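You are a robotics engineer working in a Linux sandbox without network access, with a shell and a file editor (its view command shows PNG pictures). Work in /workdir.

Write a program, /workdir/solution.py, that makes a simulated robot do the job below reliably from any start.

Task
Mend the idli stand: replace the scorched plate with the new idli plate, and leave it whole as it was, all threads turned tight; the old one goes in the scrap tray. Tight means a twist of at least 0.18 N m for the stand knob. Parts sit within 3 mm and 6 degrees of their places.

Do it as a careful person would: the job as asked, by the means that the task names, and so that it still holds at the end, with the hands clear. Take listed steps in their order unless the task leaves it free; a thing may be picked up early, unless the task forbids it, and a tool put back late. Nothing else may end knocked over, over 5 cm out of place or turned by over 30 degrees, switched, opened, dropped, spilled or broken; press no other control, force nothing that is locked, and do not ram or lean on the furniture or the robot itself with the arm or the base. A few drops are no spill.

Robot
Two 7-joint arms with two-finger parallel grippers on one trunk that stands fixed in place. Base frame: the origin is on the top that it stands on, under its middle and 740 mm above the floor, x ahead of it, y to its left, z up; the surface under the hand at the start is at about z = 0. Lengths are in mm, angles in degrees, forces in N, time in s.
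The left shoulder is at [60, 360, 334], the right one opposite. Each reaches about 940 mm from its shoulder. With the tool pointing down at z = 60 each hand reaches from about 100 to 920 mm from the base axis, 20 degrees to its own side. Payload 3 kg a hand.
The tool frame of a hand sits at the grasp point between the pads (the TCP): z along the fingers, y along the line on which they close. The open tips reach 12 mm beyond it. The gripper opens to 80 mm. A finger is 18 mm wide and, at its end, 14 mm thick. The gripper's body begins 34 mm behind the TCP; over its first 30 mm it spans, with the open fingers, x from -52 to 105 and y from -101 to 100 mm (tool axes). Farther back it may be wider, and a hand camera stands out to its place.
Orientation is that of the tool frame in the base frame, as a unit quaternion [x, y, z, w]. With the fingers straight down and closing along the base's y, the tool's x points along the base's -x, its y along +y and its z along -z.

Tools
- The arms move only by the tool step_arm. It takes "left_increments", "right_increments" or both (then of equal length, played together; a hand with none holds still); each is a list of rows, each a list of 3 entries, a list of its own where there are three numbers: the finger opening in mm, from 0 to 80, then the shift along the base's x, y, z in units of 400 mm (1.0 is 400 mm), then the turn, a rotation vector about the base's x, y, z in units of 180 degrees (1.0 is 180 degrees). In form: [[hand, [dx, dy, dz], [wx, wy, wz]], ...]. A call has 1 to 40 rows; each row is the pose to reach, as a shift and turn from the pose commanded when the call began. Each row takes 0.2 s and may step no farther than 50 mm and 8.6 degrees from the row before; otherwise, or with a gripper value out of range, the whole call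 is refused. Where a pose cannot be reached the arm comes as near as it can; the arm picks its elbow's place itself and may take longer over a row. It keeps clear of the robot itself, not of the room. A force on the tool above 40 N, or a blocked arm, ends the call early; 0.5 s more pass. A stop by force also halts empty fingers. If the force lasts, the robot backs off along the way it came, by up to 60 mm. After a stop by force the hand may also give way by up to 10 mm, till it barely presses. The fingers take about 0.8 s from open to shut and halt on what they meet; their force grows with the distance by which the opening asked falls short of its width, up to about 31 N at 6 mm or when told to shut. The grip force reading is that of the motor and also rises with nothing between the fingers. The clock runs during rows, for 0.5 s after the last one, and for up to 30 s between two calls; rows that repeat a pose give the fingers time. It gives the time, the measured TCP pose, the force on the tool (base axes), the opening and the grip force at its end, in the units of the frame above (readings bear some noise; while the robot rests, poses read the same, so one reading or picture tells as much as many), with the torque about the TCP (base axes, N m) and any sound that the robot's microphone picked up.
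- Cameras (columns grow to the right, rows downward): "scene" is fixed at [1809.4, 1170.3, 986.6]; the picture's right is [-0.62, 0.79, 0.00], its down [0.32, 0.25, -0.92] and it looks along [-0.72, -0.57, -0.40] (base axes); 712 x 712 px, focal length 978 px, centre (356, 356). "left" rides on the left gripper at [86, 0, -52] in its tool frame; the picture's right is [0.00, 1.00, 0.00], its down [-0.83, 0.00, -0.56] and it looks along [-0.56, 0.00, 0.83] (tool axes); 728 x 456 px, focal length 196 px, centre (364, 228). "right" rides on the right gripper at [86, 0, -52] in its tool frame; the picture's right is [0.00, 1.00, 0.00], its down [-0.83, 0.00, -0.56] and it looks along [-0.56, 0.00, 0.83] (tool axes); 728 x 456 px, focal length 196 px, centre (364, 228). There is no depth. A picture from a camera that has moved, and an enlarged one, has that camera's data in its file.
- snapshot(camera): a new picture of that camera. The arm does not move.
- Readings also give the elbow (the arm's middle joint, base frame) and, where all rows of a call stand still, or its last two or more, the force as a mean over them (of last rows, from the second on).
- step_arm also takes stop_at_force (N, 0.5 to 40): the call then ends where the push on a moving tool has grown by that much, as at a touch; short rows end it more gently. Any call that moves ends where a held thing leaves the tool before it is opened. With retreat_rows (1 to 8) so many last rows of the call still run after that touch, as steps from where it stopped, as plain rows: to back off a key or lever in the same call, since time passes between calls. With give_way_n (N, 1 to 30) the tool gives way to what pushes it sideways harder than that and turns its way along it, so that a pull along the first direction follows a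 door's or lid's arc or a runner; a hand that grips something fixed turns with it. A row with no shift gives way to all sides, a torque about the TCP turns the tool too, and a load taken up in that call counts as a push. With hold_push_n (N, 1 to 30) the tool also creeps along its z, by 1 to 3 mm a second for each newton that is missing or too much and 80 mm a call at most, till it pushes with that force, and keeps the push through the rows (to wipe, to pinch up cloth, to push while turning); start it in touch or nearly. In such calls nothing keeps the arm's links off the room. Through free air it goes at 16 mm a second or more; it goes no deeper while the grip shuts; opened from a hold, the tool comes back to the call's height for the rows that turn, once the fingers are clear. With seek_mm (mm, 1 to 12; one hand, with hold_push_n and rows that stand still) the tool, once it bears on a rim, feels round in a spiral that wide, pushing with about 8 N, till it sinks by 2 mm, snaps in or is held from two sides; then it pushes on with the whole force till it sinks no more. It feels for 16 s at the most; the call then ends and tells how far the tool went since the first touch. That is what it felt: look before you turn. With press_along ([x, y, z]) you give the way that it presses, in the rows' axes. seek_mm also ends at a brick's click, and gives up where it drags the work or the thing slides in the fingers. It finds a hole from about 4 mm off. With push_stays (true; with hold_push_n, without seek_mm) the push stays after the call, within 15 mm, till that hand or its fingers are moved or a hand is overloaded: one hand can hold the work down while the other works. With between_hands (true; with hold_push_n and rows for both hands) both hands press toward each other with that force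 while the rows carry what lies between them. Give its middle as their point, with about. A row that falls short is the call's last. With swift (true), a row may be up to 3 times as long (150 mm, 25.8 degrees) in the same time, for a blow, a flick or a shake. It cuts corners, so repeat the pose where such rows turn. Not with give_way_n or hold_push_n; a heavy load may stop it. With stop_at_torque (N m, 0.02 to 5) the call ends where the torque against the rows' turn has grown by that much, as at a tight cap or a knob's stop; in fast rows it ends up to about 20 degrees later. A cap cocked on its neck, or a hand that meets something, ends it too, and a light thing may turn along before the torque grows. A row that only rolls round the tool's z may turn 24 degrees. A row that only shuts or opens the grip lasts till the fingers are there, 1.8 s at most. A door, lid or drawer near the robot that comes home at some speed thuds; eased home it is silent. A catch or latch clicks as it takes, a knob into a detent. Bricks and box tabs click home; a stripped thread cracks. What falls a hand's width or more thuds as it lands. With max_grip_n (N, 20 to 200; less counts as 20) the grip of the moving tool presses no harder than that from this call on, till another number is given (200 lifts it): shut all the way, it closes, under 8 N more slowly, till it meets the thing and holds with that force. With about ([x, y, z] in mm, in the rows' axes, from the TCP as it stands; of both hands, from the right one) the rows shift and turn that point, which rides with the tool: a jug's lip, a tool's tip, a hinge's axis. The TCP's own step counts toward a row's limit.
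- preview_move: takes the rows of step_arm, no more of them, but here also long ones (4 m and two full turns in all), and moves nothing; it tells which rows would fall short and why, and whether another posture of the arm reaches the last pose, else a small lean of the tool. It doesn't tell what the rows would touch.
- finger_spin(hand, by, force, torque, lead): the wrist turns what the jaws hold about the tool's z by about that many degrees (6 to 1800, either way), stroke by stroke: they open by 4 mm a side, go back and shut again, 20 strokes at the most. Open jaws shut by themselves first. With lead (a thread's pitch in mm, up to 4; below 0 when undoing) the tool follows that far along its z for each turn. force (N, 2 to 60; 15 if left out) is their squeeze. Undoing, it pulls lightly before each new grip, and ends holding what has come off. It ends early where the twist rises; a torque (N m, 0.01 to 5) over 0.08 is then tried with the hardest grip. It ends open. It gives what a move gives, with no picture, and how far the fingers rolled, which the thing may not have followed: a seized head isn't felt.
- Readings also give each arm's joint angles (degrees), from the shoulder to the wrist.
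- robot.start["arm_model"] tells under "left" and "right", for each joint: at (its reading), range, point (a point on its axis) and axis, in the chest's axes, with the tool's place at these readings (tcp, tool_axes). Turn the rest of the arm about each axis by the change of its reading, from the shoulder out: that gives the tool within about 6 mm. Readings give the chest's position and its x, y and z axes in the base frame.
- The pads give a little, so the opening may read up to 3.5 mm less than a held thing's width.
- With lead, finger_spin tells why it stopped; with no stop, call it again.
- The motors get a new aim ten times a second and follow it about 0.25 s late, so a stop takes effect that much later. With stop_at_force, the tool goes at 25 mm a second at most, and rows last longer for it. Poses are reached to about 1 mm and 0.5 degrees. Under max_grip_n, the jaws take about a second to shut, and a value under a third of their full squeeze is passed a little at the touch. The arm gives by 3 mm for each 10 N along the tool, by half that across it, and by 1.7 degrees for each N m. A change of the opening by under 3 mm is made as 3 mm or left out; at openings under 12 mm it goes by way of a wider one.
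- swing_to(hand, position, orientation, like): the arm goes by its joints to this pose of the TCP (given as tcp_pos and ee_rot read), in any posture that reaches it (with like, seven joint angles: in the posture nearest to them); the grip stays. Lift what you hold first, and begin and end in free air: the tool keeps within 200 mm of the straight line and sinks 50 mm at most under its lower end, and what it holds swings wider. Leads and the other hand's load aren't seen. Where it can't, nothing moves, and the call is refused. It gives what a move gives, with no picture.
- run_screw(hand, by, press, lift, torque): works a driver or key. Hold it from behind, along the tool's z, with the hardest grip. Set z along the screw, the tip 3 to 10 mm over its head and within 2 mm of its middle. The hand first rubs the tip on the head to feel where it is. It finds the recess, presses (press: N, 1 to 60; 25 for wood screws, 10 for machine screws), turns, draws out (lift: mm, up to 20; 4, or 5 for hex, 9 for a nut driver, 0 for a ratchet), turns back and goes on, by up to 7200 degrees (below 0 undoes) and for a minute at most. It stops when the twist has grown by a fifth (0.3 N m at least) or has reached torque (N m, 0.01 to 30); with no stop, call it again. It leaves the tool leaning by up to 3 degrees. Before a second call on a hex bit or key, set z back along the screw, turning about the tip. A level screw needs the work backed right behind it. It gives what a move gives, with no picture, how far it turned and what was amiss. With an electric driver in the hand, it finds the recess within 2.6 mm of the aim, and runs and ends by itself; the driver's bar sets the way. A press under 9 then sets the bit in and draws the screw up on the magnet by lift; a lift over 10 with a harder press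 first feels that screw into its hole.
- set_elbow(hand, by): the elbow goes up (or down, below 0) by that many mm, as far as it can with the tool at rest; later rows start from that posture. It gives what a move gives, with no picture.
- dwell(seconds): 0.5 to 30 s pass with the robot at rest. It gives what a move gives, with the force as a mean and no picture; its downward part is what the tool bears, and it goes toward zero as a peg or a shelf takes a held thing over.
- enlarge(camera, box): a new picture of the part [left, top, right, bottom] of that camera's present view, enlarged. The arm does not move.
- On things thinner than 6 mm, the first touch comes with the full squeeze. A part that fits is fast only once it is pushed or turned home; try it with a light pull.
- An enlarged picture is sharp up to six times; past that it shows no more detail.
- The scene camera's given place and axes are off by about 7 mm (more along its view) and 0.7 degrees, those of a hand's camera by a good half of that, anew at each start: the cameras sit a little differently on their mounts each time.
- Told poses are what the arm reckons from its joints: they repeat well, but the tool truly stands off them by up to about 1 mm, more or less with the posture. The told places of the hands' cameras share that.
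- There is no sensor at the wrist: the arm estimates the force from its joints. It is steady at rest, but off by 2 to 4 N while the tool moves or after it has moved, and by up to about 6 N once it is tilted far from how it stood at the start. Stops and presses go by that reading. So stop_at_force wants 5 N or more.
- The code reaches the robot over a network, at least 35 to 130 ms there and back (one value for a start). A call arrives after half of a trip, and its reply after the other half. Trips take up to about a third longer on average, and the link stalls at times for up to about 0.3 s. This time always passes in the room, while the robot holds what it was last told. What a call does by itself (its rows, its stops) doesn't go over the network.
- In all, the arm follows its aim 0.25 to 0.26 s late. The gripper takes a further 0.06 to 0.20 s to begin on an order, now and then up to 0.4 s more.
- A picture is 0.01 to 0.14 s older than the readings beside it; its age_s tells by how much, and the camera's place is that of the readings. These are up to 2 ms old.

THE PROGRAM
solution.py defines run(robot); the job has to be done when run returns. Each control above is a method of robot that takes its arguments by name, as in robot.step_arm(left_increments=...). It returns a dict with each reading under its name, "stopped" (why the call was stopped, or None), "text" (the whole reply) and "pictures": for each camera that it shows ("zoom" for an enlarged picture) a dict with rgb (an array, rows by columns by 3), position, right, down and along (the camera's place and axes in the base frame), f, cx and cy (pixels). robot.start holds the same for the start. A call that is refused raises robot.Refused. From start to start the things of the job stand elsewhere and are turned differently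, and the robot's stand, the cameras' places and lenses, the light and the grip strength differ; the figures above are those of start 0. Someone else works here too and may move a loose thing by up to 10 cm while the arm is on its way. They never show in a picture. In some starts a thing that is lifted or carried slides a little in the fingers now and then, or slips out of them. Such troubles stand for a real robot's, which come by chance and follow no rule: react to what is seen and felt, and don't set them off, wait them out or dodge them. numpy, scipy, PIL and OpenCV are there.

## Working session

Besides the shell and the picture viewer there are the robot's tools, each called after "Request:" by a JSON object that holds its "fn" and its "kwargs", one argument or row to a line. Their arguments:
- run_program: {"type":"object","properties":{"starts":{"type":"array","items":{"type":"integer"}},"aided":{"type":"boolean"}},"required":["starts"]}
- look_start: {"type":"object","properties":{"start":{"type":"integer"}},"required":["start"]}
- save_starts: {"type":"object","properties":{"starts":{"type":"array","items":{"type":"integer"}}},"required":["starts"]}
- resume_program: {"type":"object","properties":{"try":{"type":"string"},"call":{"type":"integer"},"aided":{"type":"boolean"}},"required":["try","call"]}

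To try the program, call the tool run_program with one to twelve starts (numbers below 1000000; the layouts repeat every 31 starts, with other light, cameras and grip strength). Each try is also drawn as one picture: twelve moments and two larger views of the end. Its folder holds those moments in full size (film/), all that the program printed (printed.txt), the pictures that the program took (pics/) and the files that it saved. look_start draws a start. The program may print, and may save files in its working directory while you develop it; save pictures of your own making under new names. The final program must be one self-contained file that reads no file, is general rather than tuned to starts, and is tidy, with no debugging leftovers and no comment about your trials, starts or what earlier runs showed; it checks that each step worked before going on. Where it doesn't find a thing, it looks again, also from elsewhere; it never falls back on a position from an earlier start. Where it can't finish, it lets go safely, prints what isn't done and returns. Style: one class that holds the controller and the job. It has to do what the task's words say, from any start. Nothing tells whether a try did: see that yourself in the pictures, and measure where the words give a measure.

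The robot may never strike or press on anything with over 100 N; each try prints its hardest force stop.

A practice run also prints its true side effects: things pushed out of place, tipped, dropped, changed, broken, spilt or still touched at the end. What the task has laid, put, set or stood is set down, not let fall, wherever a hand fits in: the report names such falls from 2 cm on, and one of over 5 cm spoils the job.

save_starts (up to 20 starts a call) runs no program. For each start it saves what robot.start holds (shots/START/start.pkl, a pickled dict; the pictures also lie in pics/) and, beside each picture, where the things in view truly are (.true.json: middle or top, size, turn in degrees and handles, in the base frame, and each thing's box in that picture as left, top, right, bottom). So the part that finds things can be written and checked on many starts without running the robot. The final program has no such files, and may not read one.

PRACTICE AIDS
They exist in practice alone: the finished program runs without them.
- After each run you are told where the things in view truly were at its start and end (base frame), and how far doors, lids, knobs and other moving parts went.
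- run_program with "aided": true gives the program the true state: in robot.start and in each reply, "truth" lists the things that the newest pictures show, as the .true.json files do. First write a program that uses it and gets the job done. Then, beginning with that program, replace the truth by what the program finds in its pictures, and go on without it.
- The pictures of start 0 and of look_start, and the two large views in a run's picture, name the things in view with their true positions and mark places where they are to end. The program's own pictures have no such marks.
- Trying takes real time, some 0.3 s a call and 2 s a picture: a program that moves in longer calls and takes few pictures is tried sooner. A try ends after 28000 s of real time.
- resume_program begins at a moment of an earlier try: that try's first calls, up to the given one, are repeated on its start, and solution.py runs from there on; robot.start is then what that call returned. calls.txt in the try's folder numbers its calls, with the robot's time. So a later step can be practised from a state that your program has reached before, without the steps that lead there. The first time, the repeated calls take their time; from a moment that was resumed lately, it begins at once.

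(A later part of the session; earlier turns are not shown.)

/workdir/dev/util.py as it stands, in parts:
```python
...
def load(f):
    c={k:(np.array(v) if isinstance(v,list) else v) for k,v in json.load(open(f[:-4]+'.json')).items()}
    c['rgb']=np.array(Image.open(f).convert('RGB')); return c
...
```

```bash
cd /workdir; cat dev/tail.py; cat dev/mk.sh; cat dev/off.py; ls dev runs
```

```text
# ---- development harness (not part of the final program)
import time, traceback, pickle, os
def _fmt(x):
    if isinstance(x,np.ndarray) and x.shape==(4,4):
        return '<%.1f %.1f %.1f y%.1f t%.1f>'%(*x[:3,3],yaw_of(x),tilt_of(x) if x[2,2]>0 else 180-tilt_of(x))
    if isinstance(x,np.ndarray): return np.array2string(x,precision=1,suppress_small=True,separator=',').replace(' ','') if x.size<9 else 'arr'
    if isinstance(x,(tuple,list)): return '('+','.join(_fmt(v) for v in x[:6])+')'
    if isinstance(x,dict): return 'view' if 'image' in x else '{}'
    if isinstance(x,(float,np.floating)): return '%.2f'%x
    return 'fn' if callable(x) else str(x)
class Dev(IdliStandMender):
    def __init__(s,robot):
        s.logf=open('log.txt','w'); s.depth=0; s.n=0
        class R:
            Refused=robot.Refused; start=robot.start
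            def __getattr__(_,name):
                def f(**k):
                    s.n+=1
                    try: r=getattr(robot,name)(**k)
                    except robot.Refused as e: s.log('REFUSED',name,e); raise
                    h=k.get('hand') or ('left' if 'left_increments' in k else 'right')
                    if name=='preview_move' and 'every' not in r['text']: s.log('PREVIEW',r['text'][:260])
                    if r.get('stopped') or name=='finger_spin' or r.get('sound'):
                        s.log('STOP',name,h,r[h+'_tcp_pos'],'F',r[h+'_wrist_force'],'M',r[h+'_moment'],'w',r[h+'_gripper_width'],str(r['stopped'])[:110],{a:b for a,b in r.items() if a in('fingers rolled','strokes','sound')})
                    extra=[a for a in r if not a.startswith(('left_','right_','chest','time_s','stopped','text','pictures','truth','every','fingers rolled','strokes')) and 'would fall' not in a]
                    extra=[a for a in extra if not ('joints allow' in a or a=='taken' or 'cx and cy' in a)]
                    if extra: s.log('EXTRA',{a:r[a] for a in extra})
                    return r
                return f
        super().__init__(R())
    def log(s,*a): print('%4d %6.1f'%(s.n,s.readings['time_s']),'. '*s.depth+' '.join(map(str,a)),file=s.logf,flush=True)
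    def truth(s):
        if 'truth' not in s.robot.start: return
        T=s.robot.snapshot(camera=s.hand)['truth']
        s.log('TRUTH',' | '.join('%s %s y%s t%s'%(t['name'][-10:],t['centre'],t['yaw'],t.get('tilt')) for t in T if 'scrap' not in t['name'] and 'leaf' not in t['name']).replace('.0',''))
    def dump(s):
        pickle.dump({k:v for k,v in s.__dict__.items() if k not in('robot','logf','readings')},open('state_%03d.pkl'%s.n,'wb'))
def _wrap(name,enter):
    f=getattr(IdliStandMender,name,None)
    if f is None: return
    def g(s,*a,**k):
        if enter:
            if s.depth==0: s.dump()
            s.log('>',name,*[_fmt(v) for v in a]); s.depth+=1
        t=time.process_time()
        try: r=f(s,*a,**k)
        except Exception as e:
            if enter: s.log('!',name,repr(e),'at',[f.name for f in traceback.extract_tb(e.__traceback__) if f.name!='g'],_fmt(s.tcp(s.hand)),s.readings[s.hand+'_gripper_width'])
            raise
        finally: s.depth-=enter
        if not enter: s.log(name,s.hand[0],*[_fmt(v) for v in a if name in('see_lying','close_on','thread','calibrate')],'->',_fmt(r),*_more(s,name,a))
        elif s.depth==0: s.truth()
        return r
    g.__name__=name; setattr(Dev,name,g)
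def _more(s,name,a):
    if name=='calibrate': X=s.camera_error[a[0]]; return [X[:3,3].round(2),rotvec(X[:3,:3]).round(2),_fmt(s.top)]
    if name=='see_stand': return [_fmt(s.top),s.top_scorched,'q%.2f'%s.q]
    if name in('see_lying','see_held'): return ['q%.2f'%s.q]+([_fmt(s.tcp(s.hand)@s.lastheld)] if name=='see_held' else [])
    if name in('close_on','thread','set_down','grip_top','twist'): return [_fmt(s.tcp(s.hand)),s.readings[s.hand+'_gripper_width'],s.readings[s.hand+'_gripper_force']]
    if name=='set_out': return [np.round(s.readings[s.hand+'_joint angles']).astype(int)]
    return []
_fit=IdliStandMender.fit
def _f(s,*a,**k):
    r=_fit(s,*a,**k); s.q=r[1]; return r
Dev.fit=_f; Dev.q=0
_sh=IdliStandMender.see_held
def _h(s,*a):
    s.lastheld=_sh(s,*a); return s.lastheld
IdliStandMender.see_held=_h
for _n in 'survey loosen align_top take_knob_off put_knob_on tighten unstack restack shift recover flip right_knob inspect search_plate search_stand search_knob'.split(): _wrap(_n,1)
for _n in 'twist see_knob_height grip_top calibrate see_stand see_lying see_held close_on thread set_out search_tray'.split(): _wrap(_n,0)
def run(robot):
    if RESUME:
        st=pickle.load(open(RESUME,'rb')); s0=pickle.load(open(os.path.dirname(RESUME)+'/start.pkl','rb'))
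        now=dict(robot.start); robot.start={**s0,**({'truth':[]} if 'truth' in now else {})}
        d=Dev(robot); d.readings.update(now); d.__dict__.update(st); d.depth=0
    else:
        pickle.dump({k:v for k,v in robot.start.items() if k!='truth'},open('start.pkl','wb')); d=Dev(robot)
    try: HOOK(d) if HOOK else d.mend()
    except Exception: d.log(traceback.format_exc()[-700:]); d.log(d.readings['text'].replace('\n',' | ')[-1500:]); print('FAILED')
RESUME=None; HOOK=None
#!/bin/bash
# usage: mk.sh [extra python text]
cd /workdir; (cat src.py dev/tail.py; echo "$1") > solution.py; python -c "import ast;ast.parse(open('solution.py').read())" && date
import sys,pickle,importlib; sys.path.insert(0,'/workdir'); sys.path.insert(0,'/workdir/dev')
from util import *
import src
from src import *
class FakeRobot:
    class Refused(Exception): pass
    def __init__(s,start): s.start=start
def mender(run=None,state=None,S=3):
    st=pickle.load(open(run+'/start.pkl' if run else '/workdir/shots/%d/start.pkl'%S,'rb'))
    m=IdliStandMender(FakeRobot(st))
    if state: m.__dict__.update({k:v for k,v in pickle.load(open(run+'/state_%03d.pkl'%state,'rb')).items()})
    return m
def F(x):
    if x is None: return 'None'
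    return '<%.1f %.1f %.1f y%.1f t%.1f>'%(*x[:3,3],yaw_of(x),tilt_of(x) if x[2,2]>0 else 180-tilt_of(x))
def rgb(view): return np.uint8(np.clip(np.exp(view['image'])-20+.5,0,255))
def draw(m,view,T,model=PLATE,im=None,col=(0,255,0)):
    im=rgb(view).copy() if im is None else im
    for p in m.project(view,apply(T,model[0])): cv2.circle(im,(int(round(p[0]*8)),int(round(p[1]*8))),8,col,-1,cv2.LINE_AA,3)
    return im
dev:
dims.py
e1.py
e2.py
e3.py
e4.py
e5.py
e6.py
e7.py
e8.py
e9.py
h1.py
kin.py
layouts.pkl
lib.py
mk.sh
off.py
src_v1.py
tail.py
util.py
vis.py

runs:
002_start1
005_start3
006_start3
007_start3
008_start3
009_start3
010_start0
010_start1
010_start10
010_start13
010_start15
010_start17
010_start2
010_start22
010_start28
010_start30
010_start4
010_start7
011_start3
012_start3
013_start30
014_start0
014_start10
014_start13
014_start3
015_start0
015_start1
015_start3
016_start0
016_start10
016_start3
017_start3
018_start3
019_start3
020_start3
021_start3
022_start3
023_start0
023_start10
023_start11
023_start2
023_start5
023_start6
023_start8
023_start9
```

```bash
cd /workdir; sed -n 420,830p src.py
```

```text
        points, normals = model
        frame = guess @ pose((0, 0, points[0, 2]))
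        size = int(100 / step)
        flat, ticks = self.flatten(view, frame, reach + size * step, step)
        field, noise = self.edges(flat)
        field = field / (abs(field) + 6 * noise + 0.1)
        field = cv2.GaussianBlur(np.float32(np.dstack([field.real, field.imag])), (0, 0), 0.7)
        eye = apply(np.linalg.inv(frame), view['camera'][:3, 3])
        grow = eye[2] / (eye[2] - points[:, 2:] + points[0, 2])
        yaws = np.arange(0, 120, 5 if model is FLAT else 120)
        scores = []
        for yaw in yaws:
            spots = eye[:2] + (points @ turn('z', yaw)[:2].T - eye[:2]) * grow
            column, row = np.clip(np.round(spots / step).astype(int) + size, 0, 2 * size).T
            way = (normals @ turn('z', yaw).T @ [1, 1j, 0]) ** 2
            kernel = np.zeros((2 * size + 1, 2 * size + 1, 2), np.float32)
            np.add.at(kernel, (row, column), np.c_[way.real, way.imag] / len(way))
            scores.append(cv2.matchTemplate(field, kernel, cv2.TM_CCORR))
        scores, ticks, found = np.array(scores), ticks[size:-size], []
        for _ in range(count):
            k, row, column = np.unravel_index(scores.argmax(), scores.shape)
            found.append((scores.max(), guess @ pose((ticks[column], ticks[row], 0), turn('z', yaws[k]))))
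            scores[:, np.hypot(ticks[:, None] - ticks[row], ticks - ticks[column]) < 60] = -1
        return found

    def fit(self, view, T, model, spans, freedom=6):
        """Draw the model's outline onto ever nearer edges; return its pose and the share that lies on one."""
        points, normals = model
        scale = view['f'] / np.linalg.norm(view['camera'][:3, 3] - T[:3, 3])
        field, noise = self.edges(cv2.GaussianBlur(view['image'], (0, 0), 0.8))
        field = np.float32(np.dstack([field.real, field.imag]))
        for span in spans:
            span = max(span * scale, 1.5)
            pixels = self.project(view, apply(T, points))
            along = self.project(view, apply(T, points + 0.01 * np.cross([0, 0, 1], normals))) - pixels
            across = along[:, ::-1] * [1, -1] / (np.linalg.norm(along, axis=1, keepdims=True) + 1e-12)
            offsets = np.arange(-span, span + 0.01, 0.2)
            values = np.nan_to_num(self.sample(field, pixels[:, None] + offsets[:, None] * across[:, None], cv2.INTER_CUBIC))
            values = (values @ [1, 1j]) * np.conj(across @ [1, 1j])[:, None] ** 2
            inner = values.real[:, 1:-1]
            peaks = ((inner >= values.real[:, 2:]) & (inner > values.real[:, :-2]) & (inner > 3 * noise)
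                     & (inner > abs(values.imag[:, 1:-1])))
            seen = peaks.any(1)
            if seen.sum() < 12:
                return T, 0
            best = (peaks * abs(inner) ** 0.25 * np.exp(-(offsets[1:-1] / span) ** 2)).argmax(1)
            targets = pixels + offsets[1:-1][best, None] * across

            def miss(v):
                moved = T @ nudge(np.pad(v, (0, 6 - freedom)))
                return np.sum((self.project(view, apply(moved, points[seen])) - targets[seen]) * across[seen], 1)

            result = least_squares(miss, np.zeros(freedom), loss='cauchy', f_scale=span / 4, max_nfev=12)
            T = T @ nudge(np.pad(result.x, (0, 6 - freedom)))
        return T, np.sum(abs(result.fun) < span / 2) / len(points)

    def find_plate(self, view, guess, reach, shifts=((0, 0), (8, 0), (-8, 0), (16, 0), (-16, 0))):
        """The pose of a plate near the guess, or None; `shifts` are changes of height and pitch to try."""
        best, best_share = None, 0.33
        for rise, pitch in shifts if view else ():
            start = guess @ pose((0, 0, rise + HUB_TOP), turn('y', pitch)) @ pose((0, 0, -HUB_TOP))
            T = self.match(view, start, reach, FLAT)[0][1]
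            T = self.fit(view, T, FACE, (5, 4, 3, 2, 1.5, 1))[0]
            T, share = self.fit(view, T, PLATE, (1, 0.7, 0.5))
            if share > best_share:
                best, best_share = T, share
            if share > 0.5:
                break
        return best

    def find_foot(self, view, guess, reach):
        if view is None:
            return None
        T, share = self.fit(view, self.match(view, guess, reach, FOOT)[0][1], FOOT, (3, 2, 1.2, 0.8), 2)
        return T if share > 0.45 else None

    def grey_spots(self, view, guess, reach, step):
        """Grey patches near the guess that are round, dark and of the knob's size, as (likeness, pose)."""
        flat, ticks = self.flatten(view, pose((*guess[:2, 3], KNOB_HEIGHT - 1)), reach + 2 * KNOB_RADIUS, step)
        off = self.chroma(flat) - self.table_colour[view['hand']]
        grey, found = np.uint8((off[..., 1] > 0.3) & (off[..., 0] < 0.13)), []
        for contour in cv2.findContours(grey, cv2.RETR_EXTERNAL, cv2.CHAIN_APPROX_NONE)[0]:
            patch = cv2.drawContours(np.zeros_like(grey), [contour], 0, 1, -1)
            spots = ticks[np.argwhere(patch)[:, ::-1]]
            if len(spots) > 20 and np.median(flat[patch > 0, 1]) < np.nanmedian(flat[..., 1]) - 0.3:
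                radii = 2 * np.sqrt(np.linalg.eigvalsh(np.cov(spots.T)))
                found.append((1 - abs(radii / KNOB_RADIUS - 1).max(), pose((*guess[:2, 3] + spots.mean(0), 0))))
        return [spot for spot in found if spot[0] > 0.5]

    def find_knob(self, view, guess, reach):
        """The pose of the knob standing near the guess, or None."""
        spots = self.grey_spots(view, guess, reach, 0.5) if view else []
        likeness, T = max(spots, key=lambda spot: spot[0], default=(0, None))
        return T if likeness > 0.82 else None

    @staticmethod
    def chroma(image):
        return image[..., [0, 2]] - image[..., 1:2]

    def is_table(self, view, flat):
        off = self.chroma(flat) - self.table_colour[view['hand']]
        return (abs(off[..., 0]) < 0.13) & (abs(off[..., 1]) < 0.28)

    def find_tray(self, view, guess, reach):
        """The pose of the tray as a red square of its size, or None."""
        if view is None:
            return None
        flat, ticks = self.flatten(view, at_height(guess, TRAY_TOP - 4), reach + TRAY_SIZE, 3)
        red = np.uint8(self.chroma(flat)[..., 0] - self.table_colour[view['hand']][0] > 0.35)
        for contour in cv2.findContours(red, cv2.RETR_EXTERNAL, cv2.CHAIN_APPROX_SIMPLE)[0]:
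            middle, sides, _ = cv2.minAreaRect(contour)
            if np.all(abs(3 * np.array(sides) - TRAY_SIZE) < 20) and 9 * cv2.contourArea(contour) > 0.5 * TRAY_SIZE ** 2:
                return pose((*apply(guess, (*(ticks[0] + 3 * np.array(middle)), 0))[:2], TRAY_FLOOR))
        return None

    def is_scorched(self, view, plate):
        """Steel is greyer than the table; a scorched plate is redder than it."""
        flat = self.flatten(view, plate @ pose((0, 0, FACE_TOP)), 50, 2)[0]
        return np.nanmedian(self.chroma(flat)[..., 0]) > self.table_colour[view['hand']][0] + 0.1

    # ------------------------------------------------------------------ getting to know the table

    @staticmethod
    def seat(level):
        return FIRST_SEAT + SPACING * level

    def overviews(self):
        """Wide views of the table from one place after another; the first two cover all of it."""
        for x, y, yaw in ((400, 125, 0), (330, 480, 45), (500, 0, 0), (300, 60, -30)):
            for hand, side in SIDE.items():
                self.take_turn(hand)
                if self.swing(hand, tool_pose((x, side * y, HIGH), side * yaw, UPRIGHT_CAMERA)):
                    view = self.look()
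                    if hand not in self.table_colour:
                        self.learn_table_colour(view)
                    yield view

    def learn_table_colour(self, view):
        colours = self.chroma(self.flatten(view, pose((300, 0, 0)), 400, 5)[0][:, 45:115]).reshape(-1, 2)
        colours = colours[np.isfinite(colours).all(1)]
        counts, red, blue = np.histogram2d(*colours.T, bins=(np.arange(-1, 1.5, 0.05), np.arange(-2, 1, 0.1)))
        i, j = np.unravel_index(cv2.blur(counts, (3, 3)).argmax(), counts.shape)
        self.table_colour[view['hand']] = np.median(colours[(abs(colours - (red[i], blue[j])) < (0.15, 0.3)).all(1)], 0)

    def go_over(self, point, hands=SIDE, yaw=None, z=HIGH):
        """Bring a camera as nearly over a point as an arm comfortably can, if asked at about that yaw."""
        ticks = np.arange(-240, 241, 60)
        dx, dy, yaws = (a.ravel() for a in np.meshgrid(ticks, ticks, np.arange(-180, 180, 30)))
        goals = tool_pose(np.c_[point[0] + dx, point[1] + dy, np.full(len(dx), z)], yaws, UPRIGHT_CAMERA)
        goals[:, :2, 3] += polar(42, yaws)
        options = []
        for hand in hands:
            joints, margin = self.postures(hand, goals, [0])
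            cost = np.hypot(dx, dy) + 10 * (45 - margin[:, 0]) + abs(joints[:, 0, 4]) - 30 * (hand == self.hand)
            cost += 0 if yaw is None else 3 * abs(wrap(yaws - yaw))
            options += [(cost[i], hand, goals[i], joints[i, 0]) for i in np.argsort(cost)[:4]]
        for _, hand, goal, joints in sorted(options, key=lambda option: option[0]):
            self.take_turn(hand)
            if self.swing(hand, at_height(goal, HIGH), joints):
                if z < HIGH:
                    self.lift(z)
                return self.call('dwell', seconds=0.5)
        raise RuntimeError('no arm gets a view of %s' % np.round(point[:2]))

    def search(self, what, suspects, confirm, views=()):
        """Go over each place that a wide view suggests till `confirm` finds the thing there."""
        seen = []
        for batch in itertools.chain([views], ([view] for view in self.overviews())):
            hints = sorted((hint for view in batch for hint in suspects(view)), key=lambda hint: -hint[0])
            for guess in [guess for _, guess in hints][:4]:
                if sum(apart(guess, other) < 30 for other in seen) < 2:
                    seen.append(guess)
                    found = confirm(guess)
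                    if found is not None:
                        return found
        raise RuntimeError('the %s is nowhere to be seen' % what)

    def search_stand(self, views=()):
        def suspects(view):
            if not self.stack:
                return self.match(view, pose((300, 0, 0)), 600, FOOT, 3, 2.5)
            return self.match(view, pose((300, 0, self.seat(len(self.stack) - 1))), 600, FLAT, 2, 2.5)

        def confirm(guess):
            self.go_over(guess[:2, 3])
            return self.see_stand(guess, 40)

        return self.search('stand', suspects, confirm, views)

    def search_plate(self, views=()):
        """The pose of a plate on the table that is none of those already known."""
        def unknown(T):
            known = [other for name, other in self.lying.items() if name != KNOB]
            return all(apart(T, other) > 70 for other in known + [self.stand])

        def suspects(view):
            return [hint for hint in self.match(view, pose((300, 0, 3)), 600, FLAT, 6, 2.5) if unknown(hint[1])]

        def confirm(guess):
            outward = (guess - self.stand)[:2, 3] / apart(guess, self.stand)
            self.go_over(guess[:2, 3] + outward * max(0, 190 - apart(guess, self.stand)))
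            plate = self.find_plate(self.look(apply(guess, (0, 0, FACE_TOP)), 125), guess, 30)
            return plate if plate is not None and unknown(plate) and plate[2, 3] < 45 else None

        return self.search('plate', suspects, confirm, views)

    def search_knob(self):
        def suspects(view):
            return self.grey_spots(view, pose((300, 0, 0)), 600, 2.5)

        def confirm(guess):
            self.go_over(guess[:2, 3])
            return self.find_knob(self.look(guess[:3, 3], 70), guess, 30)

        return self.search(KNOB, suspects, confirm)

    def search_tray(self, views=()):
        def suspects(view):
            tray = self.find_tray(view, pose((300, 0, 0)), 500)
            return [] if tray is None else [(1, tray)]

        return self.search('scrap tray', suspects, lambda tray: tray, views)

    def see_stand(self, guess, reach):
        """Look at the stand from where the hand is and note its place; return how many plates are on it, or None."""
        expected = len(self.stack)
        view = self.look((*guess[:2, 3], self.seat(expected - 1) + FACE_TOP), PLATE_RADIUS + 15 + reach)
        for count in sorted(range(LEVELS + 1), key=lambda count: abs(count - expected)):
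            if count == 0:
                top = self.find_foot(view, pose((*guess[:2, 3], 0)), reach)
            else:
                top = self.find_plate(view, pose((*guess[:2, 3], self.seat(count - 1))), reach)
                if top is None or tilt_of(top) > 5 or top[2, 3] < FIRST_SEAT - 8:
                    continue
                count = int(round((top[2, 3] - FIRST_SEAT) / SPACING)) + 1
                if self.hand not in self.calibrated and abs(count - expected) < 2:
                    count = expected
            if top is not None:
                if count and count == self.count:
                    self.yaws = [yaw + wrap(yaw_of(top) - yaw_of(self.top), 120) for yaw in self.yaws]
                elif 0 < count < (self.count or 0) and apart(top, self.stand) > 8:
                    self.yaws = []
                self.count, self.top, self.stand = count, top, pose((*apply(top, (0, 0, FACE_TOP))[:2], 0))
                self.top_scorched = count > 0 and self.is_scorched(view, top)
                return count
        return None

    def calibrate(self, hand):
        """Find how the camera truly sits on its hand, from views of the top plate from several sides."""
        bearing = np.angle((self.stand[:2, 3] - self.shoulder(hand)) @ [1, 1j], deg=True)
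        told, seen = [], []
        for yaw, aside, z in ((0, 0, HIGH), (-75, 70, 300), (75, -70, 300), (-150, 0, 300), (40, 90, HIGH), (-40, -90, 300)):
            yaw = bearing + SIDE[hand] * yaw
            self.go_over(self.stand[:2, 3] + polar(aside, yaw + 90), [hand], yaw, z)
            view = self.look(apply(self.top, (0, 0, FACE_TOP)), PLATE_RADIUS + 25)
            plate = self.find_plate(view, pose((*self.top[:2, 3], self.seat(LEVELS - 1))), 20)
            if plate is not None:
                told.append(view['told'])
                seen.append(np.linalg.inv(view['camera']) @ plate @ pose((0, 0, FACE_TOP)))
            if len(told) == 4:
                break
        if len(told) < 3:
            raise RuntimeError('the %s camera does not see the stand well' % hand)

        def miss(v):
            plates = np.array(told) @ nudge(v) @ np.array(seen)
            places, tilts = plates[:, :3, 3], np.degrees(plates[:, :2, 2])
            return np.r_[(places - places.mean(0)).ravel() / 0.2, (tilts - tilts.mean(0)).ravel() / 0.25, tilts.mean(0) / 0.3,
                         (places[:, 2].mean() - self.seat(LEVELS - 1) - FACE_TOP) / 0.3, v / (4, 4, 8, 0.4, 0.4, 0.4)]

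        self.camera_error[hand] = nudge(least_squares(miss, np.zeros(6), loss='soft_l1').x)
        self.calibrated.add(hand)
        self.top = told[-1] @ self.camera_error[hand] @ seen[-1] @ pose((0, 0, -FACE_TOP))
        self.stand = pose((*self.top[:2, 3], 0))

    @staticmethod
    def without_hand(view):
        """A wide view with the open fingers and the gripper's body blanked out."""
        rows, columns = np.indices(view['image'].shape[:2])
        aside, below = abs(columns - view['centre'][0]) / view['f'], (rows - view['centre'][1]) / view['f']
        hidden = (below > 0.8) | ((below > 0.24) & (aside > 0.31) & (aside < 0.45 + below))
        return dict(view, image=np.where(hidden[..., None], np.float32('nan'), view['image']))

    def draw_map(self, views):
        """Mark the bare table; whatever is bright and neither a part of the job nor the robot counts as tall."""
        free = bright = False
        columns = [(self.stand[:2, 3], PLATE_RADIUS + 15, ROD_TOP), (self.tray[:2, 3], 0.75 * TRAY_SIZE, TRAY_TOP), ((0, 0), 110, 330)]
        columns += [(T[:2, 3], PLATE_RADIUS + 15, HUB_TOP + 20) for T in self.lying.values()]
        columns += [(self.shoulder(hand), 150, 330) for hand in SIDE]
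        for view in views:
            flat, ticks = self.flatten(self.without_hand(view), pose(), MAP_HALF, CELL)
            cells, eye = np.dstack(np.meshgrid(ticks, ticks)), view['camera'][:3, 3]
            table = self.is_table(view, flat)
            known = np.zeros_like(table)
            for middle, radius, top in columns:
                for z in np.linspace(0, top, 8):
                    known |= np.linalg.norm(cells + (eye[:2] - cells) * z / eye[2] - middle, axis=2) < radius
            free |= table
            bright |= ~table & ~known & (flat[..., 1] > np.median(flat[table][:, 1]) - 0.35)
        self.free = cv2.morphologyEx(np.uint8(free), cv2.MORPH_CLOSE, np.ones((3, 3)))
        tall = cv2.morphologyEx(np.uint8(bright) & ~self.free, cv2.MORPH_OPEN, np.ones((3, 3)))
        self.tall_distance = CELL * cv2.distanceTransform(1 - tall, cv2.DIST_L2, 5)

    def survey(self):
        views = list(itertools.islice(self.overviews(), 2))
        self.search_stand(views)
        for hand in sorted(SIDE, key=lambda hand: hand != self.hand):
            self.calibrate(hand)
        self.lying[NEW] = self.search_plate(views)
        self.tray = self.search_tray(views)
        self.draw_map(views)

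    def free_spots(self, radius, near):
        """Bare places for a thing of that radius, the nearest first."""
        ticks = np.arange(-MAP_HALF, MAP_HALF + 1, CELL)
        cells = np.dstack(np.meshgrid(ticks, ticks))[::7, ::7].reshape(-1, 2)
        room = CELL * cv2.distanceTransform(self.free, cv2.DIST_L2, 5)[::7, ::7].ravel()
        taken = [(self.stand, PLATE_RADIUS + 25), (self.tray, 0.65 * TRAY_SIZE)] + [(T, 20) for T in self.blocked]
        for name, T in self.lying.items():
            taken.append((T, 40) if name == KNOB else (T, PLATE_RADIUS + self.overlap(T)))
        for T, size in taken:
            room = np.minimum(room, np.linalg.norm(cells - T[:2, 3], axis=1) - size)
        spots = cells[(room > radius + 20) & (cells[:, 0] > 120)]
        if not len(spots):
            raise RuntimeError('the table has no room left')
        return spots[np.argsort(np.linalg.norm(spots - near[:2, 3], axis=1))]

    def overlap(self, plate):
        """How far a plate on the table has to come out to be clear of the stand."""
        return max(0, 2 * PLATE_RADIUS + 8 - apart(plate, self.stand))

    def check_spot(self, spot, radius):
        view = self.look((*spot[:2, 3], 0), radius + 25)
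        flat, ticks = self.flatten(view, at_height(pose(spot[:3, 3]), 0), radius + 8, 3)
        other = ~self.is_table(view, flat) & np.isfinite(flat[..., 0]) & (np.hypot(ticks, ticks[:, None]) < radius + 8)
        if cv2.erode(np.uint8(other), np.ones((5, 5))).any():
            self.blocked.append(spot)
            raise RuntimeError('something lies where it meant to set down')

    def check_stand(self):
        before = self.stand
        count = self.see_stand(self.stand, 12)
        if count is None:
            count = self.see_stand(self.stand, 120)
        if count != len(self.stack) or apart(self.stand, before) > 25:
            raise RuntimeError('the stand is not as it was left')

    def see_knob_height(self, highest=ROD_TOP + 5):
        """The height of the knob's underside on or over the rod: where its dark neck ends against the steel."""
        view = self.look((*self.stand[:2, 3], ROD_TOP), 32)
        bearing = np.angle((view['camera'] - self.stand)[:2, 3] @ [1, 1j], deg=True)
        ring = self.stand[:2, 3] + polar(NECK_RADIUS, bearing + np.arange(-60, 61, 10))
        heights = np.arange(highest, KNOB_SEAT - 8, -0.25)
        points = np.array([[(*spot, z) for spot in ring] for z in heights])
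        bright = np.nan_to_num(np.median(self.sample(view['image'], self.project(view, points)).mean(2), 1), nan=9)
        return heights[6 + (bright[6:] - bright[:-6] > 0.45).argmax()]

    # ------------------------------------------------------------------ handling plates

    def hub_grip(self, plate, like, depth):
        """The tool pose, turned like another, with the pads' middle that deep under the top of the hub."""
        lean = np.cross((0, 0, 1), plate[:3, 2]) * (tilt_of(plate) > 1.5)
        rotation = Rotation.from_rotvec(lean).as_matrix() @ like[:3, :3]
        return pose(apply(plate, (0, 0, HUB_TOP - depth)) - rotation @ (0, 0, PAD_MIDDLE), rotation)

    def see_lying(self, name, reach):
        """Look for a thing on the table where it was last seen, and note its pose."""
        guess = self.lying.pop(name)
        self.missing = name
        if name == KNOB:
            found = self.find_knob(self.look(guess[:3, 3], reach + 40), guess, reach)
        else:
            found = self.find_plate(self.look(apply(guess, (0, 0, FACE_TOP)), reach + 90), guess, reach)
        if found is None or apart(found, guess) > reach + 10:
            raise RuntimeError('the %s is not where it was' % name)
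        self.lying[name], self.missing = found, None
        return found

    def close_on(self, name, width):
        self.set_fingers(0)
        if not self.holds(width):
            raise RuntimeError('the fingers missed the %s' % name)
        self.lying.pop(name, None)
        self.missing = name

    def push(self, goal, step, touch, slack=4):
        """Go to a pose against light drag, as on the rod; fail where something bars the way."""
        for _ in range(4):
            before = self.tcp(self.hand)
            if not self.move(goal, step, touch=touch):
                return
            if np.linalg.norm(self.tcp(self.hand)[:3, 3] - goal[:3, 3]) < slack:
                return
            if np.linalg.norm(self.tcp(self.hand)[:3, 3] - before[:3, 3]) < 3:
                break
        raise RuntimeError('something is in the way of the %s hand' % self.hand)

    def see_held(self, held):
        """The pose in the tool frame of the plate in the hand, given where it should be."""
        self.call('dwell', seconds=0.5)
        if not self.holds(HUB_WIDTH):
            raise RuntimeError('the plate has slipped out')
        tcp = self.tcp(self.hand)
        plate = self.find_plate(self.look(apply(tcp @ held, (0, 0, FACE_TOP)), PLATE_RADIUS + 15), tcp @ held, 10,
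                                ((0, 0), (-4, 0), (0, 8), (0, -8), (-8, 0), (0, 16), (0, -16)))
        return held if plate is None else np.linalg.inv(tcp) @ plate

    def grip_top(self, like):
        """Grip the hub of the top plate, as deep as the rod allows."""
        grip = self.hub_grip(self.top, like, GRIP_DEPTH)
        grip[2, 3] = max(grip[2, 3], LOWEST_ON_ROD)
```

```bash
cd /workdir; sed -n 830,1221p src.py
```

```text
        grip[2, 3] = max(grip[2, 3], LOWEST_ON_ROD)
        self.move(at_height(grip, HOVER))
        self.move(at_height(grip, grip[2, 3] + 22), 20)
        self.settle(at_height(grip, grip[2, 3] + 22))
        self.push(grip, 5, 6, 2)
        self.set_fingers(0)
        if not self.holds(HUB_WIDTH):
            raise RuntimeError('the fingers missed the hub')
        self.refuge = self.tcp(self.hand)

    def fetch_from_stand(self, grip):
        """Draw the top plate off the rod; return its pose in the tool frame."""
        self.grip_top(grip)
        self.missing = self.stack.pop()
        self.push(at_height(self.refuge, HOVER), 8, 12)
        return np.linalg.inv(self.refuge) @ self.top

    def fetch_from_table(self, name, grip, depth):
        """Take up a plate that lies on the table; return its pose in the tool frame."""
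        self.move(at_height(grip, HOVER), arc=True)
        if apart(self.see_lying(name, 110), grip) > 25:
            raise RuntimeError('the %s has been moved' % name)
        near = self.hub_grip(self.lying[name], grip, depth)
        self.move(at_height(near, near[2, 3] + 60))
        self.call('dwell', seconds=0.5)
        plate = self.see_lying(name, 20)
        grip = self.hub_grip(plate, grip, depth)
        self.settle(at_height(grip, grip[2, 3] + 25))
        self.push(grip, 8, 6, 2)
        self.close_on(name, HUB_WIDTH)
        self.refuge = self.tcp(self.hand)
        held = np.linalg.inv(self.refuge) @ plate
        outward = (plate - self.stand)[:3, 3] * (1, 1, 0) / apart(plate, self.stand)
        if self.overlap(plate) and self.stack:
            self.refuge = pose(outward * self.overlap(plate) + (0, 0, 1)) @ self.refuge
            self.push(self.refuge, 8, 10)
        self.push(at_height(self.refuge, self.refuge[2, 3] + 15), 5, 12)
        self.refuge = self.level_pose(self.refuge @ held, 0) @ np.linalg.inv(held)
        self.move(at_height(self.refuge, HOVER), 30)
        return held

    @staticmethod
    def level_pose(T, z):
        return pose((*T[:2, 3], z), turn('z', yaw_of(T)))

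    def lower(self, goal):
        """Go straight down till what is held bears on something, which should be at the goal."""
        for _ in range(8):
            before = self.tcp(self.hand)[2, 3]
            touched = self.move(at_height(goal, goal[2, 3] - 4), 5, touch=5)
            height = self.tcp(self.hand)[2, 3]
            if not touched or height < goal[2, 3] + 2 or before - height < 1.2:
                break
        if height > goal[2, 3] + 15:
            raise RuntimeError('something lies under what the %s hand is setting down' % self.hand)

    def set_down(self, goal):
        self.move(at_height(goal, min(goal[2, 3] + 25, self.tcp(self.hand)[2, 3])), 30)
        self.lower(goal)
        self.release()

    def release(self):
        self.set_fingers(80)
        self.refuge = None
        self.lift(max(HOVER, self.tcp(self.hand)[2, 3]), step=30)
        self.call('dwell', seconds=0.5)

    def lay_plate(self, name, held, drop, floor):
        """Carry the held plate to the drop pose, and lay it on the table or in the tray."""
        self.refuge = drop
        held = self.see_held(held)
        plate = self.level_pose(drop @ held, floor)
        plate[:2, 3] = drop[:2, 3]
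        self.move(at_height(plate @ np.linalg.inv(held), HOVER), 30, arc=True)
        self.set_down(plate @ np.linalg.inv(self.see_held(held)))
        self.lying[name] = plate
        self.see_lying(name, 25)

    def choose_place(self, source, scrap):
        """Plan the way from a point to the scrap tray or a bare spot; return grip, drop and the floor's height."""
        height = HUB_TOP - GRIP_DEPTH + PAD_MIDDLE * np.cos(np.radians(LEAN))
        turns = np.arange(-120, 121, 30)
        route = scrap and self.set_out(source, [(*self.tray[:2, 3], TRAY_FLOOR + height)], turns, LEAN, PLATE_RADIUS)
        if route:
            grip, drop = route
            tray = self.find_tray(self.look(), self.tray, 120)
            self.tray = self.search_tray() if tray is None else tray
            if tray is None or apart(tray, drop) > 30:
                raise RuntimeError('the scrap tray has been moved')
            drop[:2, 3] = tray[:2, 3]
            return grip, drop, TRAY_FLOOR
        spots = self.free_spots(PLATE_RADIUS, self.tray if scrap else self.stand)
        for choice in (spots[:12], spots[12:140:6]):
            route = len(choice) and self.set_out(source, [(*spot, height) for spot in choice], turns, LEAN, PLATE_RADIUS)
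            if route:
                self.check_spot(route[1], PLATE_RADIUS)
                return *route, 0
        raise RuntimeError('no arm has a clear way to a bare spot')

    def unstack(self):
        """Move the top plate to a bare spot or, if it is the scorched one, to the scrap tray."""
        level = len(self.stack) - 1
        scrap = level == 0 or self.stack[-1] == SCORCHED
        grip, drop, floor = self.choose_place((*self.stand[:2, 3], self.seat(level) + HUB_TOP), scrap)
        self.move(at_height(grip, HOVER), arc=True)
        self.call('dwell', seconds=0.5)
        self.check_stand()
        if self.top_scorched:
            self.stack[-1], self.wanted[level] = SCORCHED, NEW
        if self.top_scorched == scrap:
            self.yaws.append(yaw_of(self.top) - STAGGER * level)
            self.lay_plate(self.stack[-1], self.fetch_from_stand(grip), drop, floor)
        elif scrap:
            raise RuntimeError('no plate looks scorched')

    def shift(self, name):
        """Move a plate on the table to a bare spot or, if it is the scorched one, to the scrap tray."""
        grip, drop, floor = self.choose_place(apply(self.lying[name], (0, 0, HUB_TOP)), name == SCORCHED)
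        self.lay_plate(name, self.fetch_from_table(name, grip, GRIP_DEPTH), drop, floor)

    def wanted_yaw(self, level):
        """The yaw that keeps the stack's stagger, by the median of what the plates had."""
        return self.yaws[-1] + np.median(wrap(np.array(self.yaws) - self.yaws[-1], 120)) + STAGGER * level

    def restack(self):
        """Thread the next plate onto the rod."""
        level = len(self.stack)
        name = self.wanted[level]
        twist = wrap(self.wanted_yaw(level) - yaw_of(self.lying[name]), 120)
        route = self.set_out(apply(self.lying[name], (0, 0, HUB_TOP)), [(*self.stand[:2, 3], self.seat(level) + HUB_TOP + 3)],
                             [t for t in (twist - 120, twist, twist + 120) if abs(t) < 165], LEAN, PLATE_RADIUS)
        if route is None:
            return self.shift(name)
        grip, drop = route
        self.check_stand()
        held = self.fetch_from_table(name, grip, GRIP_DEPTH if level else GRIP_DEPTH - 2)

        def seated(held):
            plate = self.level_pose(drop @ held, self.seat(level))
            plate = plate @ pose(rotation=turn('z', wrap(self.wanted_yaw(level) - yaw_of(plate), 120)))
            plate[:2, 3] = self.stand[:2, 3]
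            return plate @ np.linalg.inv(held)

        held = self.see_held(held)
        self.move(at_height(seated(held), HOVER), 30, arc=True)
        goal = seated(self.see_held(held))
        self.thread(goal, ROD_TOP - self.seat(level) - HUB_BOTTOM)
        self.refuge = at_height(self.tcp(self.hand), max(goal[2, 3], LOWEST_ON_ROD + 4))
        self.push(at_height(self.refuge, self.refuge[2, 3] + 12), 10, 6, 6)
        self.lower(self.refuge)
        self.release()
        self.stack.append(name)
        self.missing = None
        self.check_stand()

    def thread(self, goal, rise):
        """Get the held thing's bore over the tip of the rod, which it meets that far above the goal."""
        rings = [(0, 0)] + [(1.4, a) for a in range(0, 360, 60)] + [(2.8, a) for a in range(0, 360, 36)]
        for radius, angle in rings:
            over = pose((*polar(radius, angle), rise + 4)) @ goal
            self.move(over, 10)
            self.settle(over)
            self.move(at_height(over, over[2, 3] - 13), 3, touch=6)
            if self.tcp(self.hand)[2, 3] < over[2, 3] - 9:
                return
            self.lift(over[2, 3], step=5)
        raise RuntimeError('the bore does not find the rod')

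    def top_error(self):
        """How far the top plate has to be turned to keep the stagger."""
        return wrap(self.wanted_yaw(len(self.stack) - 1) - yaw_of(self.top), 120)

    def align_top(self):
        """Raise the top plate a little on the rod, and turn it into place."""
        level = len(self.stack) - 1
        hub = *self.stand[:2, 3], self.seat(level) + HUB_TOP
        route = self.set_out(hub, [hub], [self.top_error()], LEAN, 0)
        if route is None:
            raise RuntimeError('no arm has a clear way to the top plate')
        self.check_stand()
        self.grip_top(route[0])
        self.count = None
        goal = self.stand @ pose(rotation=turn('z', self.top_error())) @ np.linalg.inv(self.stand) @ self.refuge
        self.push(at_height(self.refuge, goal[2, 3] + 5), 5, 10)
        self.move(at_height(goal, goal[2, 3] + 5), 3)
        self.lower(at_height(goal, max(goal[2, 3], LOWEST_ON_ROD + 4)))
        self.release()
        self.check_stand()

    # ------------------------------------------------------------------ handling the knob

    def knob_grip(self, like):
        """The tool pose, turned like another, that grips the knob on the rod."""
        rise = THREAD_LENGTH * np.clip(1 - self.screwed / THREAD_ANGLE, 0, 1)
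        return pose((*self.stand[:2, 3], KNOB_SEAT + rise + KNOB_GRIP), like[:3, :3])

    def reach_round_knob(self, grip):
        self.set_fingers(48)
        self.settle(at_height(grip, grip[2, 3] + 28))
        self.push(grip, 8, 6, 2)

    def strokes(self, way):
        """Grip the knob again and again, ready to turn it that way; yield how far the wrist can go each time."""
        knob = *self.stand[:2, 3], KNOB_SEAT + KNOB_GRIP
        for roll in ROLLS:
            route = self.set_out(knob, [knob], [0], 0, 0, roll)
            if route:
                break
        else:
            raise RuntimeError('no arm has room to turn the knob')
        self.check_stand()
        self.reach_round_knob(self.knob_grip(route[0]))
        while True:
            grip = self.knob_grip(route[0] @ pose(rotation=turn('z', -way * roll)))
            self.set_fingers(48)
            self.roll(wrap(yaw_of(self.tcp(self.hand)) - yaw_of(grip)), 22)
            self.move(grip)
            self.set_fingers(0)
            if not self.holds(KNOB_WIDTH):
                raise RuntimeError('the fingers missed the knob')
            yield 2 * roll

    def twist(self, angle, push):
        """Turn the knob while pressing on it; return how far the stand turned along, and the torque's reading."""
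        before = self.top
        self.roll(angle, 15, hold_push_n=push)
        torque = self.readings[self.hand + '_moment'][2]
        self.check_stand()
        slip = abs(wrap(yaw_of(self.top) - yaw_of(before), 120))
        self.screwed += angle - np.sign(angle) * slip
        return slip, torque

    def loosen(self):
        """Turn the knob off its thread: in short steps at first, pressing harder if the stand turns along."""
        push = PUSH
        for stroke in self.strokes(-1):
            for angle in [15, 15, stroke - 30] if self.screwed > THREAD_ANGLE - 30 else [stroke]:
                if self.twist(-angle, push)[0] > 5:
                    push += 5
                if push > 2 * PUSH:
                    raise RuntimeError('the stand turns along with the knob')
            if self.screwed < -60:
                return self.release()

    def tighten(self):
        """Screw the knob down till the stand, pressed onto the table, turns along; measure the twist there."""
        push, running = PUSH, []
        for stroke in self.strokes(1):
            for angle in [stroke] if self.screwed + stroke < THREAD_ANGLE - 30 else [15] * round(stroke / 15):
                slip, torque = self.twist(angle, push)
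                if slip < 3:
                    running.append(torque)
                elif self.screwed > THREAD_ANGLE - 90 and self.see_knob_height() < KNOB_SEAT + 3:
                    twist = np.mean([torque] + [self.twist(2, push)[1] for _ in range(2)]) - np.median(running or 0)
                    if twist > TIGHT:
                        self.twist_reached = twist
                        return self.release()
                    push += 4
                elif slip > 15:
                    raise RuntimeError('the knob binds on its thread')
                if push > 2 * PUSH or self.screwed > 1.5 * THREAD_ANGLE:
                    raise RuntimeError('the knob does not come tight')

    def take_knob_off(self):
        """Lift the unscrewed knob off the rod, and stand it on the table."""
        spots = self.free_spots(45, self.stand)
        route = self.set_out((*self.stand[:2, 3], KNOB_SEAT + KNOB_GRIP), [(*spot, KNOB_GRIP) for spot in spots[:140:4]],
                             np.arange(-60, 61, 30), 0, 20)
        if route is None:
            raise RuntimeError('no arm has a clear way for the knob')
        grip, drop = route
        self.check_spot(drop, 30)
        self.move(at_height(grip, HOVER), arc=True)
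        self.call('dwell', seconds=0.5)
        self.check_stand()
        grip = self.knob_grip(grip)
        self.reach_round_knob(grip)
        self.close_on(KNOB, KNOB_WIDTH)
        self.refuge, self.missing = grip, None
        self.lift(grip[2, 3] + 6, step=3)
        self.call('dwell', seconds=0.5)
        self.check_stand()
        if self.top[2, 3] > self.seat(LEVELS - 1) + 3:
            self.screwed = 150
            return self.set_down(grip)
        self.lift(HOVER - 10, step=8)
        self.screwed, self.missing, self.refuge = None, KNOB, drop
        self.move(at_height(drop, HOVER - 10), 30, arc=True)
        self.set_down(drop)
        self.lying[KNOB] = pose((*drop[:2, 3], 0))
        self.see_lying(KNOB, 25)

    def put_knob_on(self):
        """Set the knob on the tip of the rod."""
        route = self.set_out((*self.lying[KNOB][:2, 3], KNOB_GRIP), [(*self.stand[:2, 3], KNOB_SEAT + KNOB_GRIP)],
                             np.arange(-90, 91, 30), 0, 20)
        if route is None:
            raise RuntimeError('no arm has a clear way for the knob')
        grip, drop = route
        self.check_stand()
        self.move(at_height(grip, HOVER), arc=True)
        for z, reach in ((HOVER, 110), (110, 20)):
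            self.move(at_height(grip, z))
            self.call('dwell', seconds=0.5)
            if apart(self.see_lying(KNOB, reach), grip) > 25:
                raise RuntimeError('the knob has been moved')
            grip[:2, 3] = self.lying[KNOB][:2, 3]
        self.reach_round_knob(grip)
        self.close_on(KNOB, KNOB_WIDTH)
        self.refuge = self.tcp(self.hand)
        self.lift(HOVER - 10, step=20)
        drop[:2, 3] = self.stand[:2, 3]
        self.move(at_height(drop, HOVER - 10), 30, arc=True)
        self.move(at_height(drop, ROD_TOP + KNOB_GRIP + 15), 10)
        self.call('dwell', seconds=0.5)
        self.check_stand()
        if not self.holds(KNOB_WIDTH):
            raise RuntimeError('the knob has slipped out')
        drop[:3, 3] = *self.stand[:2, 3], self.tcp(self.hand)[2, 3] - self.see_knob_height(ROD_TOP + 22) + KNOB_SEAT
        self.thread(drop, ROD_TOP - KNOB_SEAT)
        if self.see_knob_height() > ROD_TOP - 4:
            raise RuntimeError('the knob is not on the rod')
        self.screwed, self.missing = 0, None
        self.release()

    # ------------------------------------------------------------------ the job

    def scrapped(self):
        return SCORCHED in self.lying and apart(self.lying[SCORCHED], self.tray) < 35

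    def next_step(self):
        """The step that the state of things calls for, as a method and its arguments; None when all is done."""
        if self.tall_distance is None:
            return self.survey,
        if SCORCHED not in self.lying:
            if self.screwed is not None:
                return self.loosen if self.screwed > 0 else self.take_knob_off,
            if len(self.stack) == 1 and self.overlap(self.lying[NEW]) and tilt_of(self.lying[NEW]) > 2:
                return self.shift, NEW
            return self.unstack,
        if not self.scrapped():
            return self.shift, SCORCHED
        if self.screwed is None:
            if self.stack and abs(self.top_error()) > 3:
                return self.align_top,
            return self.restack if len(self.stack) < LEVELS else self.put_knob_on,
        return None if self.twist_reached else (self.tighten,)

    def let_go(self):
        """Set down what the hand holds where that is safe, and draw the hand back."""
        if self.refuge is not None and self.opening[self.hand] == 0 and self.readings[self.hand + '_gripper_width'] > 10:
            if apart(self.tcp(self.hand), self.refuge) > 10:
                self.lift(HOVER, step=15)
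                self.move(at_height(self.refuge, HOVER), 30, arc=True)
            self.set_down(self.refuge)
        else:
            self.release()

    def recover(self):
        """Free the hand, then find the stand again, and the thing that went missing."""
        self.let_go()
        if self.tall_distance is None:
            return
        self.go_over(self.stand[:2, 3])
        if self.see_stand(self.stand, 120) is None:
            self.search_stand()
        if self.missing == KNOB:
            self.lying[KNOB] = self.search_knob()
        elif self.missing and self.count == len(self.stack) + 1:
            self.stack.append(self.missing)
        elif self.missing:
            self.lying[self.missing] = self.search_plate()
        self.missing = None

    def mend(self):
        troubles, step = 0, self.next_step()
        for _ in range(80):
            if step is None or troubles > ATTEMPTS:
                break
            try:
                step[0](*step[1:])
                step = self.next_step()
            except (RuntimeError, self.robot.Refused) as trouble:
                print('%s: %s' % (step[0].__name__, trouble))
                troubles, step = troubles + 1, (self.recover,)
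        for hand in SIDE:
            self.park(hand)
        print('done, twist %.2f' % self.twist_reached if step is None else 'NOT DONE')


def run(robot):
    IdliStandMender(robot).mend()
```

View /workdir/start0/pics/000_scene.png

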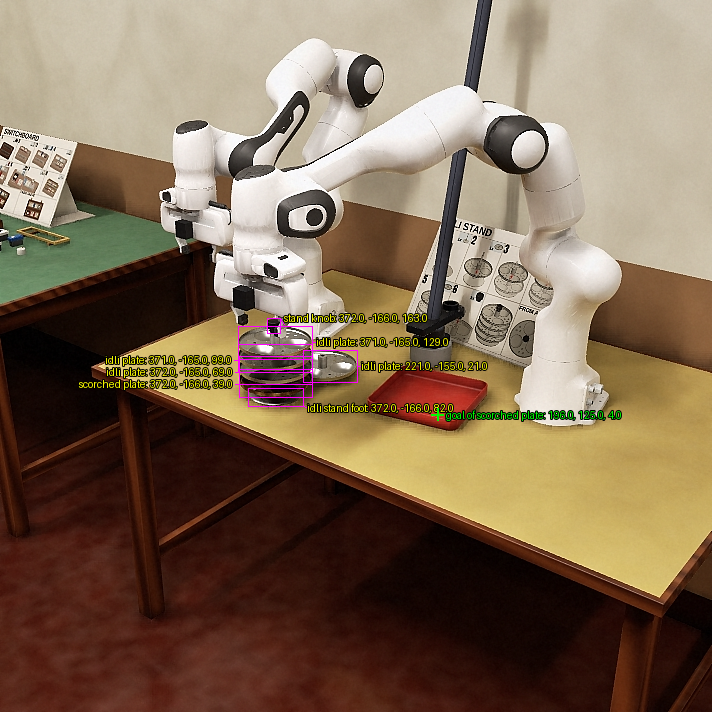

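```bash
cd /workdir; cat dev/util.py; python - <<'E'
import pickle,numpy as np
L=pickle.load(open('dev/layouts.pkl','rb'))
print(type(L))
k=list(L)[0] if isinstance(L,dict) else 0
print(L[k])
E
ls runs/023_start9 runs/023_start9/film; cat runs/023_start9/printed.txt
```

```text
import numpy as np, json, cv2
from PIL import Image
from scipy.spatial.transform import Rotation as Rot
def load(f):
    c={k:(np.array(v) if isinstance(v,list) else v) for k,v in json.load(open(f[:-4]+'.json')).items()}
    c['rgb']=np.array(Image.open(f).convert('RGB')); return c
def proj(c,P):
    v=np.asarray(P,float)-c['position']; z=v@c['along']
    return np.stack([c['cx']+c['f']*(v@c['right'])/z,c['cy']+c['f']*(v@c['down'])/z],-1)
def plane(c,O,a,b,ra,rb,s=4,grid=10):
    A,B=np.meshgrid(np.arange(ra[0]*s,ra[1]*s)/s,np.arange(rb[0]*s,rb[1]*s)/s)
    uv=proj(c,np.array(O)+A[...,None]*np.array(a)+B[...,None]*np.array(b)).astype(np.float32)-0.5
    im=cv2.remap(c['rgb'],uv[...,0],uv[...,1],cv2.INTER_CUBIC)
    if grid:
        o=im.copy()
        for x in range(-(-ra[0]//grid)*grid,ra[1],grid):
            cv2.line(o,(int((x-ra[0])*s),0),(int((x-ra[0])*s),im.shape[0]),(0,255,255) if x else (255,0,0),1)
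        for y in range(-(-rb[0]//grid)*grid,rb[1],grid):
            cv2.line(o,(0,int((y-rb[0])*s)),(im.shape[1],int((y-rb[0])*s)),(0,255,255) if y else (255,0,0),1)
        im=cv2.addWeighted(im,.65,o,.35,0)
        for x in range(-(-ra[0]//grid)*grid,ra[1],grid): cv2.putText(im,str(x),(int((x-ra[0])*s),12),0,.35,(0,0,255),1)
        for y in range(-(-rb[0]//grid)*grid,rb[1],grid): cv2.putText(im,str(y),(0,int((y-rb[0])*s)),0,.35,(0,0,255),1)
    return im
def montage(ims,cols,f):
    h=max(i.shape[0] for i in ims); w=max(i.shape[1] for i in ims); rows=-(-len(ims)//cols)
    M=np.zeros((h*rows,w*cols,3),np.uint8)
    for k,i in enumerate(ims):
        if i.ndim==2: i=np.dstack([i]*3)
        M[k//cols*h:k//cols*h+i.shape[0],k%cols*w:k%cols*w+i.shape[1]]=i
    Image.fromarray(M).save(f)
<class 'list'>
{'stand': [372.0, -166.0], 'new': [221.0, -155.0, 21.0], 'tray': [196.0, 125.0], 'leaf': None}
runs/023_start9:
calls.txt
film
film.png
log.txt
pics
printed.txt
solution.py
start.pkl
state_000.pkl
state_052.pkl
state_164.pkl
state_195.pkl
state_228.pkl
state_261.pkl
state_294.pkl
state_326.pkl
state_337.pkl
state_350.pkl
state_388.pkl
state_430.pkl
state_469.pkl
state_507.pkl
state_585.pkl

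runs/023_start9/film:
00_0s.png
01_43s.png
02_80s.png
03_121s.png
04_170s.png
05_242s.png
06_336s.png
07_466s.png
08_646s.png
09_758s.png
10_888s.png
11_1034s.png
restack: the new plate is not where it was
FAILED
```

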